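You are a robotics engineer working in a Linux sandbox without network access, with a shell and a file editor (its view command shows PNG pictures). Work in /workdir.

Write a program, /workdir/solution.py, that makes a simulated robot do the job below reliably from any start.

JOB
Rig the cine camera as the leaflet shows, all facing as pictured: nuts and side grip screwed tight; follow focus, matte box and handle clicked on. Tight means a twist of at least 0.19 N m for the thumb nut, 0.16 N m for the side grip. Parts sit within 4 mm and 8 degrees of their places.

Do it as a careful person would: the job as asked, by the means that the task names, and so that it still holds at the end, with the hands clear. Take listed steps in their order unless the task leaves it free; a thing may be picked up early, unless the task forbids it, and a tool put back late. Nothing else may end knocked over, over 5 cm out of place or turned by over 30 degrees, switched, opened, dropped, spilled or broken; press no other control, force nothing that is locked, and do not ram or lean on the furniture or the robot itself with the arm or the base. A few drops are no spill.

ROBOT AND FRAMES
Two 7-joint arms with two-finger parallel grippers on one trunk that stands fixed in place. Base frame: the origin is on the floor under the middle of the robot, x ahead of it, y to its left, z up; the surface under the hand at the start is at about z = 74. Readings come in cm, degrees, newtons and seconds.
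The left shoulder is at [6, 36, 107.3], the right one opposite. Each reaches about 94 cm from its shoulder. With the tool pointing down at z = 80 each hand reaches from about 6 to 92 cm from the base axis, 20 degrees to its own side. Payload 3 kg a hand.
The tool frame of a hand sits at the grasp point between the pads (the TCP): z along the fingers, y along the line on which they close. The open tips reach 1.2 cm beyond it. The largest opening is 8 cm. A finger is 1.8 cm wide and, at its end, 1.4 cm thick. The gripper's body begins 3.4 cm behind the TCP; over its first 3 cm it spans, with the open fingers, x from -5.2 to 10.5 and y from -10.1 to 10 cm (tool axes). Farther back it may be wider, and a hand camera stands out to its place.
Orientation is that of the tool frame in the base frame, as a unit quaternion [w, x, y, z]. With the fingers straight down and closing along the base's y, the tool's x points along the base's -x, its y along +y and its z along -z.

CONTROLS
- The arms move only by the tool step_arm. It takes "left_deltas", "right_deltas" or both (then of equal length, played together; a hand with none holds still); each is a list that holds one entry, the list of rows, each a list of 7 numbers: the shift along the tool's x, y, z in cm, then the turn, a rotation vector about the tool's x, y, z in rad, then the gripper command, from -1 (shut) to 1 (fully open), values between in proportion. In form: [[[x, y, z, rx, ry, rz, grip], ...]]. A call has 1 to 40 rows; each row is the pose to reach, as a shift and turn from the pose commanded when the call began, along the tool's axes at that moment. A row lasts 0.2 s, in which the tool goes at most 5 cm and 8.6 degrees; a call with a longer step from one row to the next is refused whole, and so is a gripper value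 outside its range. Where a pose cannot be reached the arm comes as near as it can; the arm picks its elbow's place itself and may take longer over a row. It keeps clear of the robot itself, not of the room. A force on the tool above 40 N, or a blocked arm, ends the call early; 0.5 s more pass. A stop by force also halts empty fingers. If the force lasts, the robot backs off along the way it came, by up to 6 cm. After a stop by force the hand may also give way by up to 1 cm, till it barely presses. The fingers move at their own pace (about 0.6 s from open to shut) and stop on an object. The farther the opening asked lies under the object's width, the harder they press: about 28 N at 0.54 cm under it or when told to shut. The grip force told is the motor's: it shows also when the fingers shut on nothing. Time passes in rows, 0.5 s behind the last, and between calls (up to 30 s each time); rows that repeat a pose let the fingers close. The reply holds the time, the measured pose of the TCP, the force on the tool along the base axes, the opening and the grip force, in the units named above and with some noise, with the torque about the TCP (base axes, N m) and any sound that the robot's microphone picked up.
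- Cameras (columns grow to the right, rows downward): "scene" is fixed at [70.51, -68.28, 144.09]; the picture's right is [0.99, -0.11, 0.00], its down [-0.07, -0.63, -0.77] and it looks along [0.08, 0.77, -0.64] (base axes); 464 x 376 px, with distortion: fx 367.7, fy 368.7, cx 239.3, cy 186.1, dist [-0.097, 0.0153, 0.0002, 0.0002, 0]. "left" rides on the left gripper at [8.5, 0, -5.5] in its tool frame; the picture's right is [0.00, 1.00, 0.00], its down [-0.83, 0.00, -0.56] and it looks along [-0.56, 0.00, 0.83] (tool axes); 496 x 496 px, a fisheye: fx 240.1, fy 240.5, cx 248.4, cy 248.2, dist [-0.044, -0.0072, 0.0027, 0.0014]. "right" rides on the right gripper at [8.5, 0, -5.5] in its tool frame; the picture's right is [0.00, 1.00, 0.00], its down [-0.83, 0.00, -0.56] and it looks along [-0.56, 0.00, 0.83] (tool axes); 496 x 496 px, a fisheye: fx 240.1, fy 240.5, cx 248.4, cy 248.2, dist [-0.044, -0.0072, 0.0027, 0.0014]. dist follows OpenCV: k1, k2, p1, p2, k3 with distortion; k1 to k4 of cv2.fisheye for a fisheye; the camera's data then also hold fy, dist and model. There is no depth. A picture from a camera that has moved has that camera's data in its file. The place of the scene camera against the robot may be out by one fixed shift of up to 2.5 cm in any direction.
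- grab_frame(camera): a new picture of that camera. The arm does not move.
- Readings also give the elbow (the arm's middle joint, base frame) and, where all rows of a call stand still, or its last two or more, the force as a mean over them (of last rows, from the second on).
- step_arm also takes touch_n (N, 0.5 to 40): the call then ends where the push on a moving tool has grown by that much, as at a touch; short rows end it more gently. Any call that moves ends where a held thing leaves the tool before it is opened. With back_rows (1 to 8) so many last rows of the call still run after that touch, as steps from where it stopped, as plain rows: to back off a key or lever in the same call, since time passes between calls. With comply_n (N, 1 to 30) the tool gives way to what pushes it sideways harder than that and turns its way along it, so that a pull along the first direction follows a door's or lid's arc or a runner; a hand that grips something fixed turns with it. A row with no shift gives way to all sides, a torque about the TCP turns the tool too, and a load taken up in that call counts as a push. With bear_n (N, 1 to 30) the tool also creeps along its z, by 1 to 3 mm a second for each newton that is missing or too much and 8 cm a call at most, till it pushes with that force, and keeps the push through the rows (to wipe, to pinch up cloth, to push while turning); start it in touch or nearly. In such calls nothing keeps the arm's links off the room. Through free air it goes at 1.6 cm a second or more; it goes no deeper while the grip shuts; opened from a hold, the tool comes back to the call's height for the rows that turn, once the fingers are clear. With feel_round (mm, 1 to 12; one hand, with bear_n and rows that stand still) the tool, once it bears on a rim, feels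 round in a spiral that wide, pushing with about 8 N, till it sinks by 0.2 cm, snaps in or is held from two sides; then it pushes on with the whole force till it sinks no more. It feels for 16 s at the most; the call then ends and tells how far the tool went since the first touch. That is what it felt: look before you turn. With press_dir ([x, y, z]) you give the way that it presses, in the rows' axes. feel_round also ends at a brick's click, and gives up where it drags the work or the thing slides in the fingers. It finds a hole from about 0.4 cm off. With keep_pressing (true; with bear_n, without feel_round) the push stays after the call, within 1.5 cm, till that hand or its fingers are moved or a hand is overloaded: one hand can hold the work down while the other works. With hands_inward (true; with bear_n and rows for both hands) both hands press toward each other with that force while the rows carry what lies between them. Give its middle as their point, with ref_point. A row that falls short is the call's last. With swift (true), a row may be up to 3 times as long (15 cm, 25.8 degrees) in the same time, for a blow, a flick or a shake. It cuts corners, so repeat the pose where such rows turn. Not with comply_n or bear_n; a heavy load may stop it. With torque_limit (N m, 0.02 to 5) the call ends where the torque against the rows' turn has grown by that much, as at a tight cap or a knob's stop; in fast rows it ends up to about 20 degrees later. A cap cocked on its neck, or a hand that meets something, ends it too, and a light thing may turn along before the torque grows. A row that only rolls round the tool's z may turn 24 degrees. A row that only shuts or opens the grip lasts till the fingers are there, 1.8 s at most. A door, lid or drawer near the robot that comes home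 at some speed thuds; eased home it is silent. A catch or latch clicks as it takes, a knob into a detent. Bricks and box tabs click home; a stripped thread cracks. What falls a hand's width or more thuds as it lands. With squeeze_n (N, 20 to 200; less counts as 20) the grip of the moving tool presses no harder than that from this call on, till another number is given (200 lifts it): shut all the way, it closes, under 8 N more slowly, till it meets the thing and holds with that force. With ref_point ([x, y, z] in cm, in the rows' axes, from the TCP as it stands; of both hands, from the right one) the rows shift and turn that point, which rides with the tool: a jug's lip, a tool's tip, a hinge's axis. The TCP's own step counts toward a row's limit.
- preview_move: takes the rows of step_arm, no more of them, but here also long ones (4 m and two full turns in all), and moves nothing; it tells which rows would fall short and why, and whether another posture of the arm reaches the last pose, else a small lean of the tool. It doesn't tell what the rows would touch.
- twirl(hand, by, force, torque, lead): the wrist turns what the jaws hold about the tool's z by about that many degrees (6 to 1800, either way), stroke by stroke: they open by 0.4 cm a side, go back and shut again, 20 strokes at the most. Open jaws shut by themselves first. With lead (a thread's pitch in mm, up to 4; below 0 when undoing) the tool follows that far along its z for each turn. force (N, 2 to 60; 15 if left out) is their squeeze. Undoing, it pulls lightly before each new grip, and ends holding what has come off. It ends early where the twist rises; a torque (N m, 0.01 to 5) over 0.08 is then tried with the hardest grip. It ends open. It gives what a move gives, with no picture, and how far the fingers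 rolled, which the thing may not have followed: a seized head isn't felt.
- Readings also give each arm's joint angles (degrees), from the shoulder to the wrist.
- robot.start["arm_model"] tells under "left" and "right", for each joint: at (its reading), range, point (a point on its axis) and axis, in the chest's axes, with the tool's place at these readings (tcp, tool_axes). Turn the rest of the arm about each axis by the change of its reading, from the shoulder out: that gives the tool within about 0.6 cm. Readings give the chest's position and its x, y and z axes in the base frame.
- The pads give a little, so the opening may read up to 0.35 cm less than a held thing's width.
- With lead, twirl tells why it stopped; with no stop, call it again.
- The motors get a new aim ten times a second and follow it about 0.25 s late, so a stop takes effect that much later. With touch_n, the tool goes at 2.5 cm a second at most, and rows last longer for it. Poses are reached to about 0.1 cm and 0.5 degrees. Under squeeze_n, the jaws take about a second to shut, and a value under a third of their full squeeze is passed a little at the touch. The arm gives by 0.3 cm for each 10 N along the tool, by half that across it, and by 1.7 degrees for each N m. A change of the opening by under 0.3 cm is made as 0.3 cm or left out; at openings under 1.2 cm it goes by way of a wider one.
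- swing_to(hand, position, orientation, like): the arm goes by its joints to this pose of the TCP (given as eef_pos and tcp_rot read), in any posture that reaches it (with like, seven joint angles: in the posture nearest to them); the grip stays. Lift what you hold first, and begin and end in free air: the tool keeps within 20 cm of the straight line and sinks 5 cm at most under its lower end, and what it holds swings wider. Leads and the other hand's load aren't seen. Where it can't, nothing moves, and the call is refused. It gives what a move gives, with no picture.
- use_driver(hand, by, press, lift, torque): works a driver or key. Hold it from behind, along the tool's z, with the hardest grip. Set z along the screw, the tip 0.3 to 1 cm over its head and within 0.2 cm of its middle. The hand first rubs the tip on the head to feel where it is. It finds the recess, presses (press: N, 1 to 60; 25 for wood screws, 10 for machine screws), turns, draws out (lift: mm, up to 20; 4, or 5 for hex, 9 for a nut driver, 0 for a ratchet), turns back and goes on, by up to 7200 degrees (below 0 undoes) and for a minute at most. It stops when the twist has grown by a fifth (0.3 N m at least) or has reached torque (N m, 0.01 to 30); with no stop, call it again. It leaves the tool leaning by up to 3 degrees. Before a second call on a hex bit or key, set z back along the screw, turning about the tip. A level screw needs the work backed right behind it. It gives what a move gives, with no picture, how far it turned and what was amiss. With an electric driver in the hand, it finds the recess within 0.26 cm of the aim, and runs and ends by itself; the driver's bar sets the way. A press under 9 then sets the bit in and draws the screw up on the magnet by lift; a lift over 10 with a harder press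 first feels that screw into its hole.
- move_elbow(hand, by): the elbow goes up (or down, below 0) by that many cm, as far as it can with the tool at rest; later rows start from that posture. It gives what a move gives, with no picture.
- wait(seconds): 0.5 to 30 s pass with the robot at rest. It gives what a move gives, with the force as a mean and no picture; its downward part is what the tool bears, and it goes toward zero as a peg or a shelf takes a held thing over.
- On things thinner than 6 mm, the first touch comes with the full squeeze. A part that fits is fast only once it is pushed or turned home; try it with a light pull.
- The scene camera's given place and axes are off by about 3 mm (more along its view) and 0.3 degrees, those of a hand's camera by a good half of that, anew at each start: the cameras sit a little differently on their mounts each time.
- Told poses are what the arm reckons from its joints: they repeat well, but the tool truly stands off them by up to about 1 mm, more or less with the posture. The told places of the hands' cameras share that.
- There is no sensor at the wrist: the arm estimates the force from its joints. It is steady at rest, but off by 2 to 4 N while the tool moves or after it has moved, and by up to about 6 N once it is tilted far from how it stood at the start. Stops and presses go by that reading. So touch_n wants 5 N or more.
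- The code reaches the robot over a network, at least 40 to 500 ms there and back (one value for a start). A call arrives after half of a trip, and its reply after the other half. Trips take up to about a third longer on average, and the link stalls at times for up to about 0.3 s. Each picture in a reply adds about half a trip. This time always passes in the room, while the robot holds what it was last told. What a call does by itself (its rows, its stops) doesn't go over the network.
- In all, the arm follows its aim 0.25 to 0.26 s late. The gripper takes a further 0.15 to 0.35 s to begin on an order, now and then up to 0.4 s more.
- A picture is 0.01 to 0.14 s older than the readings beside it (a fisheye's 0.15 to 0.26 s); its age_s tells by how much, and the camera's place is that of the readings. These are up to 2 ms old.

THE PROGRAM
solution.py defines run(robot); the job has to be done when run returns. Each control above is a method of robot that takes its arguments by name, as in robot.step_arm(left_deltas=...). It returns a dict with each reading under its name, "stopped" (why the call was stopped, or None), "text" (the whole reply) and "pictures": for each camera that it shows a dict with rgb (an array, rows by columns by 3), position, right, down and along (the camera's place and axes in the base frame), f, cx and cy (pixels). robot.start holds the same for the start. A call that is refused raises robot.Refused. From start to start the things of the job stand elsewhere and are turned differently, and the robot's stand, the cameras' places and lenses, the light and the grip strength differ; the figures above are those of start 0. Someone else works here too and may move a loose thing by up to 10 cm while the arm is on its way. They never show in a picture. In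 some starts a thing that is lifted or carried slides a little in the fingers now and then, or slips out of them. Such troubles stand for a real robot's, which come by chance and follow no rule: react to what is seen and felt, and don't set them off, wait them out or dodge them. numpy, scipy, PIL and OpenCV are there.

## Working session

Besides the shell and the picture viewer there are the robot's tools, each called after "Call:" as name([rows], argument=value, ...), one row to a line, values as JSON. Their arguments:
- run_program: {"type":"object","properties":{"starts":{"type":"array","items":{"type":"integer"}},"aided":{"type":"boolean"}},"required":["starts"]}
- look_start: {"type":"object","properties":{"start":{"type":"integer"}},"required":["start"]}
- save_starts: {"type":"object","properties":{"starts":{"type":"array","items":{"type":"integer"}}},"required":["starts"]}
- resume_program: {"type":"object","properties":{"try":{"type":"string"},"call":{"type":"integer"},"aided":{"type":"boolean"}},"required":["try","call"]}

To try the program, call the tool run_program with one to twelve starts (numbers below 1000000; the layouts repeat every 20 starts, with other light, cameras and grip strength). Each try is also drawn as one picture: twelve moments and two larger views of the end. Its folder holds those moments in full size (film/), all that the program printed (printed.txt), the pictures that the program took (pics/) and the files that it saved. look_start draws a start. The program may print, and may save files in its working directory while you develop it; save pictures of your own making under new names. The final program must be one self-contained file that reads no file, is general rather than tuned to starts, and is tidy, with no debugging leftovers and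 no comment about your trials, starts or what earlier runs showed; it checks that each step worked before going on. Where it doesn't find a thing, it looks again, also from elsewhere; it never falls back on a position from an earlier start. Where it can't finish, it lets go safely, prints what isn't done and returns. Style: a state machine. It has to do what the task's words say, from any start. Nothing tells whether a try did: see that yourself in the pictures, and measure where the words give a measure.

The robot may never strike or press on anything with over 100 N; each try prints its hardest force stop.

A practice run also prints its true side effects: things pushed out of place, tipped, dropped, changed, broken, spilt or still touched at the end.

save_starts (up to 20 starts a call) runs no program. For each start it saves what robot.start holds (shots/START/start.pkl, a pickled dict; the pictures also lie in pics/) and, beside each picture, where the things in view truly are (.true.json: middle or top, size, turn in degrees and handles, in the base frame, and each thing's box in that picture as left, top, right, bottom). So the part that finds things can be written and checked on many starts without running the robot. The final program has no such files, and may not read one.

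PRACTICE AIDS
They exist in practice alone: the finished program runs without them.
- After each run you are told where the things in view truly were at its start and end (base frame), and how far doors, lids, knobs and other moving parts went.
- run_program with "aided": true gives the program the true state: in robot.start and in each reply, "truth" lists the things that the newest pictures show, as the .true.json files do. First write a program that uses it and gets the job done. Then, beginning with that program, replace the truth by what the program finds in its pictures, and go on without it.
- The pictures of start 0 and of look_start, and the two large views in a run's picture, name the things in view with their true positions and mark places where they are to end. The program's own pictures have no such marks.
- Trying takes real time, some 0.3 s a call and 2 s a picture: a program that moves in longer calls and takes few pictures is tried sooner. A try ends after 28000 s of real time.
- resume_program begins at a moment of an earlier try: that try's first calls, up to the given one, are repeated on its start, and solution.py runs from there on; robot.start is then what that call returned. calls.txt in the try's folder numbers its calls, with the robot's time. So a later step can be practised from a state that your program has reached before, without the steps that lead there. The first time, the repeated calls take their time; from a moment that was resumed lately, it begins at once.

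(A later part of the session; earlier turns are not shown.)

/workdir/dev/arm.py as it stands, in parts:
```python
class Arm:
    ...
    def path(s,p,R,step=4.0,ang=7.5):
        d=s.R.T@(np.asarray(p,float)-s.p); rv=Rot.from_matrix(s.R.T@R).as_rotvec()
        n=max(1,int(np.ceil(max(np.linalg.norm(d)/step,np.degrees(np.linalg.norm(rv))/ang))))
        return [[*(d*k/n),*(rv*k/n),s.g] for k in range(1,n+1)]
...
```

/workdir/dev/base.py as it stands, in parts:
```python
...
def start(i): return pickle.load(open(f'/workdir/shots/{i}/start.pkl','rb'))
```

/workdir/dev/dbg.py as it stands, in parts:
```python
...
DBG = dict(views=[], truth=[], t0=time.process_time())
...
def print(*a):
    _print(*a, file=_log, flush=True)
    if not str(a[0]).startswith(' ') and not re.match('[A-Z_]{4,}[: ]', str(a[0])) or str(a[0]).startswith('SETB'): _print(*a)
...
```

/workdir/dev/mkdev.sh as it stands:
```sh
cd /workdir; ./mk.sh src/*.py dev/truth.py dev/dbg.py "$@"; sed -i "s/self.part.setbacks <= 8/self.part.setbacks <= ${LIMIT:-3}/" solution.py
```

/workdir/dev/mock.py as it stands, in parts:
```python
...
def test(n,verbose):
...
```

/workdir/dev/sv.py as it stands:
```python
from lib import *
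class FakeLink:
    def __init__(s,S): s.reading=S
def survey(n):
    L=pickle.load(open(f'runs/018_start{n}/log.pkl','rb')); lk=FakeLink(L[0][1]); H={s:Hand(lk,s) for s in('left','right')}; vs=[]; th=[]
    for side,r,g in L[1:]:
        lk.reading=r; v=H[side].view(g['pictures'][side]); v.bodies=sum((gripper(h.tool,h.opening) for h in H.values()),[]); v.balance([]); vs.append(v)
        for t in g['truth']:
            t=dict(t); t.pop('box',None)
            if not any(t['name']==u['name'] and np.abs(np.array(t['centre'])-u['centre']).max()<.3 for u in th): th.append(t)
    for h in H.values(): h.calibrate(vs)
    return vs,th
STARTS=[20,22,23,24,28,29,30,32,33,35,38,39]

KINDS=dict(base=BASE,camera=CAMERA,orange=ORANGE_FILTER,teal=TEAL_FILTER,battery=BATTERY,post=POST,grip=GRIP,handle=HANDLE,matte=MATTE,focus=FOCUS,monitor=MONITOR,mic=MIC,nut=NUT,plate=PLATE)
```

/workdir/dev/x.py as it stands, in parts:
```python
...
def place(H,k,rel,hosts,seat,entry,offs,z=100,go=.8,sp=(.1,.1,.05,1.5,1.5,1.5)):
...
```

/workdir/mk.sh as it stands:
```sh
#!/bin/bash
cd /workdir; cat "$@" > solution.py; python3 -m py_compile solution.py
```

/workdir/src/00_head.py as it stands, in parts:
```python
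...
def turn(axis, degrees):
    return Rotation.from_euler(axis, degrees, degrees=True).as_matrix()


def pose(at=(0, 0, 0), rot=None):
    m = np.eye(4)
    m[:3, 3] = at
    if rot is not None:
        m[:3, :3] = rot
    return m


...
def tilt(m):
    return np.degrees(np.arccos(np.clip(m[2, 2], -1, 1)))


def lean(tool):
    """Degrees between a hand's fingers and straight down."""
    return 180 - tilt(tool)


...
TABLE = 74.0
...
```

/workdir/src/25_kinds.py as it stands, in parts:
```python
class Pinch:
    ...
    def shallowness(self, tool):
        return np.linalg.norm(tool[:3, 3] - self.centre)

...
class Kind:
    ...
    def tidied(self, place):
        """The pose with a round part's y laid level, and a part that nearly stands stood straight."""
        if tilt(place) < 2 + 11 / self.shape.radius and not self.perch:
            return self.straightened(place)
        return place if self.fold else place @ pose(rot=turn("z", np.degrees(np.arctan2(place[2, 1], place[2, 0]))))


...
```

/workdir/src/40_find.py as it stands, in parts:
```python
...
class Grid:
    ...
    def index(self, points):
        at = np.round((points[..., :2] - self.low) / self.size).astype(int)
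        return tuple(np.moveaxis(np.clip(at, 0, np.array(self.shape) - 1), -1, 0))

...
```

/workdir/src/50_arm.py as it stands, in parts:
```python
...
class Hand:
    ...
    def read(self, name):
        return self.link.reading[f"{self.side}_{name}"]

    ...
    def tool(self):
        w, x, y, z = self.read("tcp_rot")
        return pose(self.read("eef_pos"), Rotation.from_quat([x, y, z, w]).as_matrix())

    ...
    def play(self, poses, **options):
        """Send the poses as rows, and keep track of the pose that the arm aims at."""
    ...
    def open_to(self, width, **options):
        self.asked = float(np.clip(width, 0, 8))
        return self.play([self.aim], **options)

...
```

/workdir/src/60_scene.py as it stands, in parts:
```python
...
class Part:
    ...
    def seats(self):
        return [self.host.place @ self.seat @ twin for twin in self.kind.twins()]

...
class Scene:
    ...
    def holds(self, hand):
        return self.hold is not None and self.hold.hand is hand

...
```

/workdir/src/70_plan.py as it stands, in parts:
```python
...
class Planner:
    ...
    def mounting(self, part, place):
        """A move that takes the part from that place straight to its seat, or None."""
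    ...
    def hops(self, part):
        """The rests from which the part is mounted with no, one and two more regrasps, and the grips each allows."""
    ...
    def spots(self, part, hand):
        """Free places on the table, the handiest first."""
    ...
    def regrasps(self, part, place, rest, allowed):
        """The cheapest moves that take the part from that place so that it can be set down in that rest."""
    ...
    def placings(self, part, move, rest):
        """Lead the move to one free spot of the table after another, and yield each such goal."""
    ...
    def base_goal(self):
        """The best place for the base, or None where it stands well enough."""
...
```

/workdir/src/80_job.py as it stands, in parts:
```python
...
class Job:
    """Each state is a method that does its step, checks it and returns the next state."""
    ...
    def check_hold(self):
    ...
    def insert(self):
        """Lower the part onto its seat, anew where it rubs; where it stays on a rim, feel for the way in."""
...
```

```bash
cd /workdir && python3 - <<'E'
s=open('src/25_kinds.py').read()
old='''        return place if self.fold else place @ pose(rot=turn("z", np.degrees(np.arctan2(place[2, 1], place[2, 0]))))
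'''
new='''        if self.fold or tilt(place) > 170:
            return place
        return place @ pose(rot=turn("z", np.degrees(np.arctan2(place[2, 1], place[2, 0]))))
'''
assert old in s
open('src/25_kinds.py','w').write(s.replace(old,new))
E
export OMP_NUM_THREADS=1 OPENBLAS_NUM_THREADS=1
(timeout 570 python3 dev/t14.py 24 9 10 10 10 2 > /tmp/a.txt 2>&1; timeout 500 python3 dev/mock.py 20 22 23 24 28 > /tmp/a2.txt 2>&1 ) &  timeout 570 python3 dev/mock.py 29 30 32 33 35 38 39 > /tmp/b.txt 2>&1; wait; grep -v plate /tmp/a.txt; cat /tmp/a2.txt /tmp/b.txt | cut -c1-200
```

```text
thumb nut 0 down [-0. -0. -1.] rM0/0>0 DONE 2s
thumb nut 1 down [ 0. -0.  1.] r38/52>90 r38/52>0 rM0/0>0 DONE 2s
thumb nut 2 down [-1. -0. -0.] r38/52>0 rM0/0>0 DONE 2s
thumb nut 0 down [-0. -0. -1.] rM0/0>0 DONE 1s
thumb nut 1 down [ 0. -0.  1.] r0/0>180 r0/0>180 r0/0>180 r0/0>180 r0/0>180 r0/0>180 r0/0>180 r0/0>180 EXC AssertionError() 4s
thumb nut 2 down [-1. -0. -0.] r53/37>0 rM0/0>0 DONE 2s
thumb nut 0 down [-0. -0. -1.] rM0/0>0 DONE 1s
thumb nut 1 down [ 0. -0.  1.] r0/0>180 r0/0>180 r0/0>180 r0/0>180 r0/0>180 r0/0>180 r0/0>180 r0/0>180 EXC AssertionError() 3s
thumb nut 2 down [-1. -0. -0.] r0/0>90 r0/0>90 r0/0>90 r0/0>90 r0/0>90 r0/0>90 r0/0>90 r0/0>90 EXC AssertionError() 3s
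side grip 0 down [-0. -0. -1.] rM0/0>0 DONE 1s
side grip 1 down [-1. -0. -0.] r30/60>0 rM0/0>0 DONE 2s
side grip 2 down [ 0. -0.  1.] r60/30>90 r30/60>0 rM0/0>0 DONE 2s
start 20
   rod base l p3 MOVE lean 0/0 op 3.5/3.5 goal [70.  6. 74.] 7 cam -180 (1.0s) from [80.  4.] 7 n10 inside False
   rod base l p0 MOVE lean 0/0 op 4.3/4.3 goal [63.  8. 74.] -80 cam 3 (0.9s) from [70.  6.] 7 n18 inside True
   follow focus l p1 MOVE lean 15/15 op 7.2/7.2 goal [74. 60. 74.] -90 cam 170 (2.9s)
   follow focus l p0 mount lean 0/0 op 3.8/2.3 goal [63. 12. 76.] -80 cam -90 (0.1s)
   battery l p0 mount lean 0/0 op 7.4/7.4 goal [65. -3. 78.] -80 cam -180 (0.5s)
The camera is rigged.
   sim 929 cpu 10
start 22
   rod base r p0 MOVE lean 0/0 op 4.3/4.3 goal [54. -1. 74.] -90 cam -159 (1.0s) from [66. -5.] 159 n21 inside True
   follow focus l p1 MOVE lean 15/15 op 7.2/7.2 goal [53. 53. 74.] -90 cam 180 (0.7s)
   follow focus l p0 mount lean 0/0 op 3.8/2.3 goal [54.  4. 76.] -90 cam -90 (0.1s)
   battery l p0 mount lean 0/0 op 7.4/7.4 goal [ 54. -12.  78.] 90 cam 180 (0.5s)
The camera is rigged.
   sim 907 cpu 7
start 23
   rod base r p0 MOVE lean 0/0 op 4.3/4.3 goal [56. -7. 74.] -90 cam 166 (0.9s) from [ 67. -18.] -166 n18 inside True
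   follow focus l p1 MOVE lean 15/15 op 7.2/7.2 goal [57. 43. 74.] -90 cam 180 (0.6s)
   top plate r p1 mount lean 17/0 op 3.0/3.0 goal [ 56. -10.  85.] -90 cam 90 (0.0s)
   battery l p0 mount lean 0/0 op 7.4/7.4 goal [ 56. -18.  78.] -90 cam -180 (0.7s)
The camera is rigged.
   sim 915 cpu 7
start 24
   rod base r p0 MOVE lean 0/0 op 4.3/4.3 goal [58.  2. 74.] -90 cam 170 (0.9s) from [57. -2.] 10 n21 inside True
   follow focus l p1 MOVE lean 15/15 op 7.2/7.2 goal [53. 50. 74.] -90 cam 180 (0.7s)
   top plate r p1 mount lean 1/0 op 3.0/3.0 goal [58. -1. 85.] -90 cam 90 (0.1s)
   battery l p0 mount lean 0/0 op 7.4/7.4 goal [58. -9. 78.] 90 cam 180 (0.7s)
The camera is rigged.
   sim 912 cpu 7
start 28
   rod base l p0 MOVE lean 0/0 op 4.3/4.3 goal [53. 10. 74.] -90 cam -9 (1.0s) from [62. 14.] 9 n19 inside True
   follow focus l p1 MOVE lean 0/0 op 7.2/7.2 goal [53. 64. 74.] -90 cam -0 (1.7s)
   follow focus l p0 mount lean 0/0 op 3.8/2.3 goal [53. 15. 76.] -90 cam -90 (0.0s)
   cine camera l p2 MOVE lean 23/23 op 7.5/7.5 goal [52. 63. 74.] 180 cam -90 (2.8s) at 1 [-3.1  0.   4.3] w5.5 $5
   cine camera l p0 mount lean 15/15 op 7.5/7.5 goal [53.  8. 78.] -90 cam 0 (0.1s)
   top plate r p1 mount lean 10/0 op 3.0/3.0 goal [53.  8. 85.] -90 cam -90 (0.1s)
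   battery l p0 mount lean 0/0 op 7.4/7.4 goal [53. -0. 78.] -90 cam -180 (0.5s)
The camera is rigged.
   sim 943 cpu 10
start 29
   rod base r p0 MOVE lean 0/0 op 4.3/4.3 goal [54. -7. 74.] -90 cam -101 (1.5s) from [58. -9.] 101 n31 inside True
   follow focus l p1 MOVE lean 41/60 op 7.2/7.2 goal [51. 48. 74.] 0 cam -90 (1.8s)
   top plate r p1 mount lean 1/0 op 3.0/3.0 goal [ 54. -10.  85.] -90 cam -90 (0.1s)
   battery l p0 mount lean 0/0 op 7.4/7.4 goal [ 54. -18.  78.] 90 cam 180 (0.8s)
The camera is rigged.
   sim 914 cpu 11
start 30
   rod base l p0 MOVE lean 0/0 op 4.3/4.3 goal [63. 10. 74.] -80 cam -84 (1.0s) from [71.  8.] 94 n35 inside True
   follow focus l p1 MOVE lean 15/15 op 7.2/7.2 goal [64. 60. 74.] -90 cam 170 (2.3s)
   follow focus l p0 mount lean 0/0 op 3.8/2.3 goal [63. 15. 76.] -80 cam -90 (0.1s)
   battery l p0 mount lean 0/0 op 7.4/7.4 goal [65. -0. 78.] -80 cam 180 (0.5s)
   top handle r p0 mount lean 15/15 op 4.1/4.1 goal [64.  6. 86.] -80 cam 180 (0.2s)
The camera is rigged.
   sim 910 cpu 11
start 32
   rod base r p0 MOVE lean 0/0 op 4.3/4.3 goal [61. -3. 74.] -90 cam 172 (0.9s) from [66. -4.] 8 n19 inside True
   follow focus l p1 MOVE lean 15/15 op 7.2/7.2 goal [57. 46. 74.] -90 cam 180 (0.6s)
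   matte box l p1 MOVE lean 61/30 op 3.0/3.0 goal [66. 46. 74.] -120 cam -30 (0.6s)
   top plate r p0 mount lean 10/0 op 8.0/8.0 goal [61. -6. 85.] -90 cam -90 (0.1s)
   battery l p0 mount lean 0/0 op 7.4/7.4 goal [ 61. -14.  78.] -90 cam -180 (0.7s)
The camera is rigged.
   sim 953 cpu 8
start 33
   rod base r p0 MOVE lean 0/0 op 4.3/4.3 goal [56. -4. 74.] -90 cam 138 (1.0s) from [55. -3.] 42 n25 inside True
   follow focus l p1 MOVE lean 15/15 op 7.2/7.2 goal [64. 46. 74.] -90 cam 180 (0.6s)
   top plate r p0 mount lean 9/0 op 8.0/8.0 goal [56. -7. 85.] -90 cam -90 (0.1s)
   battery l p0 mount lean 0/0 op 7.4/7.4 goal [ 56. -15.  78.] -90 cam -180 (0.5s)
The camera is rigged.
   sim 908 cpu 7
start 35
   rod base l p2 MOVE lean 0/0 op 3.5/3.5 goal [65.  3. 74.] -19 cam -180 (0.9s) from [75.  4.] -19 n10 inside False
   rod base l p0 MOVE lean 0/0 op 4.3/4.3 goal [61.  2. 74.] -90 cam 19 (0.9s) from [65.  3.] -19 n15 inside True
   follow focus l p1 MOVE lean 15/15 op 7.2/7.2 goal [64. 53. 74.] -90 cam 180 (0.7s)
   cine camera l p2 MOVE lean 15/15 op 7.5/7.5 goal [63. 53. 74.] 180 cam -90 (3.1s) at 1 [-3.1  0.   4.3] w5.5 $5
   top plate r p1 mount lean 0/0 op 3.0/3.0 goal [61. -1. 85.] -90 cam -90 (0.1s)
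   thumb nut r p0 MOVE lean 15/15 op 3.0/4.5 goal [ 55. -48.  74.] 0 cam -30 (0.9s)
   battery l p0 mount lean 0/0 op 7.4/7.4 goal [61. -9. 78.] -90 cam 180 (0.7s)
The camera is rigged.
   sim 999 cpu 12
start 38
   rod base l p0 MOVE lean 0/0 op 4.3/4.3 goal [58. 10. 74.] -80 cam 85 (1.1s) from [80. 10.] 105 n36 inside True
   follow focus l p2 MOVE lean 24/23 op 7.1/7.1 goal [60. 61. 75.] -6 cam 161 (3.6s) at 1 [ 0.  -5.1  3.9] w5.1 $14
   follow focus l p1 MOVE lean 31/60 op 7.2/7.2 goal [58. 62. 74.] 180 cam 80 (0.2s)
   top plate r p1 mount lean 1/0 op 3.0/3.0 goal [59.  8. 85.] -80 cam -90 (0.1s)
   battery l p0 mount lean 0/0 op 7.4/7.4 goal [60. -0. 78.] -80 cam -180 (0.4s)
The camera is rigged.
   sim 980 cpu 11
start 39
   rod base l p0 MOVE lean 0/0 op 4.3/4.3 goal [54.  1. 74.] -90 cam 82 (1.0s) from [66.  0.] 98 n32 inside True
   follow focus l p1 MOVE lean 15/15 op 7.2/7.2 goal [53. 53. 74.] -90 cam -180 (0.7s)
   follow focus l p0 mount lean 0/0 op 3.8/2.3 goal [54.  5. 76.] -90 cam -90 (0.1s)
   top plate r p1 mount lean 2/0 op 3.0/3.0 goal [54. -2. 85.] -90 cam -90 (0.1s)
   battery l p0 mount lean 0/0 op 7.4/7.4 goal [ 54. -10.  78.] 90 cam 180 (0.6s)
The camera is rigged.
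   sim 908 cpu 7
```

```bash
cd /workdir && export OMP_NUM_THREADS=1 OPENBLAS_NUM_THREADS=1; cat > /tmp/q.py <<'E'
import sys; sys.path.insert(0,'dev')
import mock
from mock import *
n,i,r=24,10,2; rng=np.random.default_rng(1)
def HOOK(job):
    sc=job.scene; pl=job.planner; B=pl.base_goal()
    if B is not None: sc.base.place=B
    for p in sc.parts[:i]:
        if p.host: p.place=p.seats()[0]
        p.mounted=True
    p=sc.parts[i]; K=p.kind; spots=pl.spots(p,sc.hands[int(p.place[1,3]<0)]); del sc.parts[i+1:]
    levels,allowed=pl.hops(p); print(levels,{k:len(a) for k,a in allowed.items()})
    for yaw in range(0,360,30):
        p.place=pose((*spots[0],TABLE),turn('z',yaw))@K.rests[r]
        o=[]
        for c,m,rest in pl.regrasps(p,p.place,0,allowed[0]):
            gs=list(itertools.islice(pl.placings(p,m,0),30)); o.append((m.hand.side[0],round(c),round(lean(p.place@m.grip)),round(lean(m.grip)),round(m.pinch.shallowness(m.grip),2),len(gs),sum(bool(pl.mounting(p,g)) for g in gs[:5])))
        print(yaw,o)
    sys.exit()
mock.HOOK=HOOK; test(n,False)
E
python3 /tmp/q.py
```

```text
[[0], [2], [1]] {0: 170, 1: 118, 2: 76}
0 [('r', 25, 38, 52, np.float64(1.19), 30, 5), ('r', 26, 53, 37, np.float64(0.97), 30, 5)]
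30 [('r', 25, 38, 52, np.float64(1.19), 30, 5), ('r', 25, 53, 37, np.float64(0.97), 30, 5)]
60 [('r', 24, 53, 37, np.float64(0.97), 30, 5), ('r', 25, 38, 52, np.float64(1.19), 30, 5)]
90 [('r', 24, 53, 37, np.float64(0.97), 30, 5), ('r', 26, 38, 52, np.float64(1.19), 30, 5)]
120 [('r', 24, 53, 37, np.float64(0.97), 30, 5), ('r', 27, 38, 52, np.float64(1.19), 30, 5)]
150 [('r', 24, 53, 37, np.float64(0.97), 30, 5)]
180 []
210 []
240 [('r', 24, 53, 37, np.float64(0.97), 30, 5)]
270 []
300 [('r', 27, 53, 37, np.float64(0.97), 30, 5)]
330 [('r', 25, 38, 52, np.float64(1.19), 30, 5), ('r', 27, 53, 37, np.float64(0.97), 30, 5)]
```

```bash
cd /workdir && cat dev/dbg.py dev/lg.sh dev/sb.sh; head -c 1500 dev/truth.py; ls runs | tail -15
```

```text
# ---- development wrapper
import pickle, time, traceback
DBG = dict(views=[], truth=[], t0=time.process_time())
_log = open('log.txt', 'w')
_print = print
def print(*a):
    _print(*a, file=_log, flush=True)
    if not str(a[0]).startswith(' ') and not re.match('[A-Z_]{4,}[: ]', str(a[0])) or str(a[0]).startswith('SETB'): _print(*a)
def _now(job): return job.link.reading['t']
_call = Link.call
def call(self, control, **a):
    r = _call(self, control, **a); DBG['n'] = DBG.get('n', 0) + 1
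    for t in r.get('truth') or []:
        DBG['truth'] = [u for u in DBG['truth'] if not (u['name'] == t['name'] and (t['name'] not in ('thumb nut', 'cage post') or u.get('_n') != DBG['n'])) ] + [dict(t, _n=DBG['n'])]
    if control != 'grab_frame':
        h = a.get('hand') or ('left' if 'left_deltas' in a else 'right')
        rows = a.get(h + '_deltas', [[]])[0]; o = {k: (np.round(v, 2).tolist() if k == 'press_dir' else v) for k, v in a.items() if 'deltas' not in k}
        extra = ' | '.join(l for l in r['text'].split('\n') if l and not re.match(r'(t|left_[\w ]+|right_[\w ]+|chest \w+):|\w+ joints allow', l))
        print('   #%d t%.0f %s n%d %s -> %s w%.2f F%s %s' % (DBG['n'], r['t'], h[0], len(rows), o or '', np.round(r[h + '_eef_pos'], 2).tolist(), r[h + '_grip_width'], np.round(r[h + '_wrist_force']).astype(int).tolist(), 'G%.0f Tz%.2f yaw%.0f J%s ' % (r[h + '_gripper_force'], r[h + '_ft_torque'][2], heading(pose(rot=Rotation.from_quat(np.roll(r[h + '_tcp_rot'], -1)).as_matrix())), ','.join('%.0f' % q for q in r[h + '_joint angles'])) + extra[:400]))
    return r
Link.call = call
def _err(part, place):
    if place is None or not DBG['truth']: return ''
    key = TRUE_NAMES[{'teal filter': 'teal filter frame', 'orange filter': 'orange filter frame', 'battery': 'brick battery', 'microphone': 'camera microphone'}.get(part.name, part.name)]
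    c = apply(place, TRUE_CENTRE[key]); best = None
    for t in DBG['truth']:
        if TRUE_NAMES.get(t['name']) == key and t['_n'] >= DBG['n'] - 1:
            d = c - t['centre']
            if best is None or np.linalg.norm(d) < np.linalg.norm(best[0]): best = d, t
    if best is None: return ''
    return 'ERR %s yaw %.1f tilt %.1f/%.1f' % (np.round(best[0], 2).tolist(), wrap(heading(place) - best[1]['yaw']) if part.kind.fold == 1 else 0, tilt(place), best[1]['tilt'])
_init = Fit.__init__
def init(self, *a):
    _init(self, *a); DBG.setdefault('fits', []).append(self); DBG['fits'] = DBG['fits'][-4:]
Fit.__init__ = init
_look = Scene.look
def look(self, hand):
    v = _look(self, hand); k = len(DBG['views']); DBG['views'].append(k)
    pickle.dump(dict(rgb=v.rgb.astype(np.uint8), place=v.place, tool=v.tool, focal=v.focal, middle=v.middle, dist=v.dist, white=v.white, hands=[(h.tool, h.opening) for h in self.hands], side=hand.side,
                     parts=[p.place for p in self.parts], mounted=[p.mounted for p in self.parts], hold=self.hold and (self.parts.index(self.hold.part), self.hold.place, self.hold.hand.side),
                     truth=[t for t in DBG['truth'] if t['_n'] == DBG['n']]), open('view%03d.pkl' % k, 'wb'))
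    print('   #%d view %d %s' % (DBG['n'], k, hand.side)); return v
Scene.look = look
def _wrap(name, what):
    f = getattr(Scene, name)
    def g(self, *a):
        DBG['fits'] = []; part, before = what(self, a); r = f(self, *a)
        after = r.place if name == 'fit' else self.hold.where() if name == 'refit_held' else part.place
        if not DBG.get('quiet'):
            tw = twist_between(before, after)
            print('     %s %s %s moved %s %s %s' % (name, part.name, ' '.join('%.2f' % f.score + ('*%.2f' % f.agreement if hasattr(f, 'agreement') else '') for f in DBG['fits']), np.round(tw[:3], 2).tolist(), np.round(np.degrees(tw[3:]), 1).tolist(), _err(part, after)))
        return r
    setattr(Scene, name, g)
_wrap('refit_rig', lambda s, a: (s.base, s.base.place)); _wrap('fit', lambda s, a: (a[0], a[1])); _wrap('refit_held', lambda s, a: (s.hold.part, s.hold.where()))
_stock = Scene.take_stock
def stock(self, views, wanted):
    DBG['quiet'] = True
    try: _stock(self, views, wanted)
    finally: DBG['quiet'] = False
    print('     stock', ', '.join('%s %s' % (p.name, None if p.place is None else '%s/%.0f/%.0f' % (np.round(p.place[:3, 3], 1).tolist(), heading(p.place), tilt(p.place))) for p in self.parts if not p.mounted))
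Scene.take_stock = stock
def _state(name):
    f = getattr(Job, name)
    def g(self):
        if name not in ('choose', 'bring', 'plan'): print('%s: %s t%.0f cpu%.0f' % (name.upper(), self.part.name, _now(self), time.process_time() - DBG['t0']))
        if name == 'choose' and 'STOP' in globals() and STOP(self): return None
        r = f(self); m = self.move
        if name == 'plan' and m:
            p = self.part; print('PLAN %s %s p%d %s lean %.0f/%.0f op %.1f/%.1f goal %s %.0f' % (p.name, m.hand.side, (p.kind.pinches + [m.pinch]).index(m.pinch), 'mount' if m.mounts else 'MOVE', lean(p.place @ m.grip), lean(m.goal @ m.grip), m.opening, m.parting, np.round(m.goal[:3, 3], 1), heading(m.goal)), 'xyz'[m.pinch.axis.argmax()], np.round(m.pinch.centre, 1), 'w%.1f' % m.pinch.width)
        if name in ('insert', 'click', 'screw') and self.scene.hold: print('     height %.2f' % (inverse(self.move.goal) @ self.scene.hold.where())[2, 3])
        return r
    setattr(Job, name, g)
for _n in [n for n, f in vars(Job).items() if callable(f) and f.__code__.co_argcount == 1 and n not in ('run', 'check_hold', 'offset', 'sprung', 'sink', 'seated', 'close_hand', 'fasten')]: _state(_n)
def run(robot):
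    job = Job(robot)
    try: job.run()
    except Exception: print(traceback.format_exc())
    print('SETBACKS', {p.name: p.setbacks for p in job.scene.parts if p.setbacks}, 't %.0f cpu %.0f views %d' % (_now(job), time.process_time() - DBG['t0'], len(DBG['views'])))
#!/bin/bash
# lg.sh START [from-regex] [lines]
d=$(ls -d /workdir/runs/*_start$1 | tail -1); [[ $1 == *_* ]] && d=/workdir/runs/$1; f=$d/log.txt; [ -f $f ] || f=$d/printed.txt
sed -E 's/(left|right) joints allow a turn[^|]*\|? ?//; s/the force on the tool changed by as much[^|]*/TOUCH/' $f | awk -v p="${2:-.}" -v n="${3:-100000}" '!s&&$0~p{s=1} s&&c++<n' | cut -c1-${W:-260}
#!/bin/bash
# sb.sh START [before] [after] : context of each setback, surveys folded
W=${W:-210} bash /workdir/dev/lg.sh $1 | awk '/^SURVEY/{print; s=1; next} /stock|^[a-zA-Z]/{s=0} /stock/{print; s=1; next} !s' | grep -v " view " | sed -E 's/ G[0-9]+ Tz[-0-9.]+//' | grep -B${2:-6} -A${3:-4} -E "^[a-z][a-z ]*: "
# dev only: poses from the practice truth
TRUE_NAMES={'rod base':'base','cine camera':'camera','orange filter frame':'orange','teal filter frame':'teal','brick battery':'battery','top plate':'plate','cage post':'post','camera microphone':'mic','field monitor':'monitor','follow focus':'focus','matte box':'matte','thumb nut':'nut','side grip':'grip','top handle':'handle'}
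TRUE_CENTRE={'base':(0.15,-1.8,6.5),'camera':(-2.68,-0.03,3.5),'orange':(0,0,5.2),'teal':(0,0,5.2),'battery':(0,0,3.6),'plate':(0,0,0.9),'post':(0,0,3.6),'mic':(-0.15,0,2.0),'monitor':(0,0,3.6),'focus':(0,-1.6,2.63),'matte':(0.05,0,5.3),'nut':(0,0,0.75),'grip':(0,0,4.4),'handle':(-2.93,0,3.0)}
def true_poses(things):
    out=[]
    for t in things:
        k=TRUE_NAMES.get(t['name'])
        if k: out.append((k,pose(t['centre'],turn('z',t['yaw']))@pose(-np.array(TRUE_CENTRE[k])),t['tilt']))
    return out
026_start18
026_start3
026_start4
026_start8
027_start3
028_start11
028_start12
028_start15
028_start19
028_start2
028_start3
028_start34
028_start5
028_start6
028_start7
```

```bash
cd /workdir && cat > dev/drop.py <<'E'


# ---- dev only: let two parts fall on the way
_along = Job.go_along
def along(self, hand, legs):
    if 'drops' not in DBG:
        rng = np.random.default_rng(int(abs(sum(self.link.robot.start['left_joint angles'])) * 10 + self.link.robot.start['pictures']['left']['f'] * 10))
        DBG['drops'] = {int(i): rng.uniform(0.15, 0.8) for i in rng.choice(DROPS, 2, replace=False)}
        print('drops', {self.scene.parts[i].name: round(s, 2) for i, s in DBG['drops'].items()})
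    i = self.scene.parts.index(self.part)
    if legs and self.scene.holds(hand) and i in DBG['drops']:
        share = DBG['drops'].pop(i); across = legs[0]
        hand.play(across[:max(1, int(share * len(across)))])
        asked = hand.asked
        hand.open_to(0 if self.move.pinch.inside else 8); hand.open_to(asked)
        print('dropped', self.part.name, np.round(hand.tool[:3, 3], 1))
        self.check_hold()
    return _along(self, hand, legs)
Job.go_along = along
DROPS = [2, 3, 4, 7, 8, 10, 11, 12, 14, 15]
E
LIMIT=6 bash dev/mkdev.sh dev/drop.py
```

```text
(no output)
```

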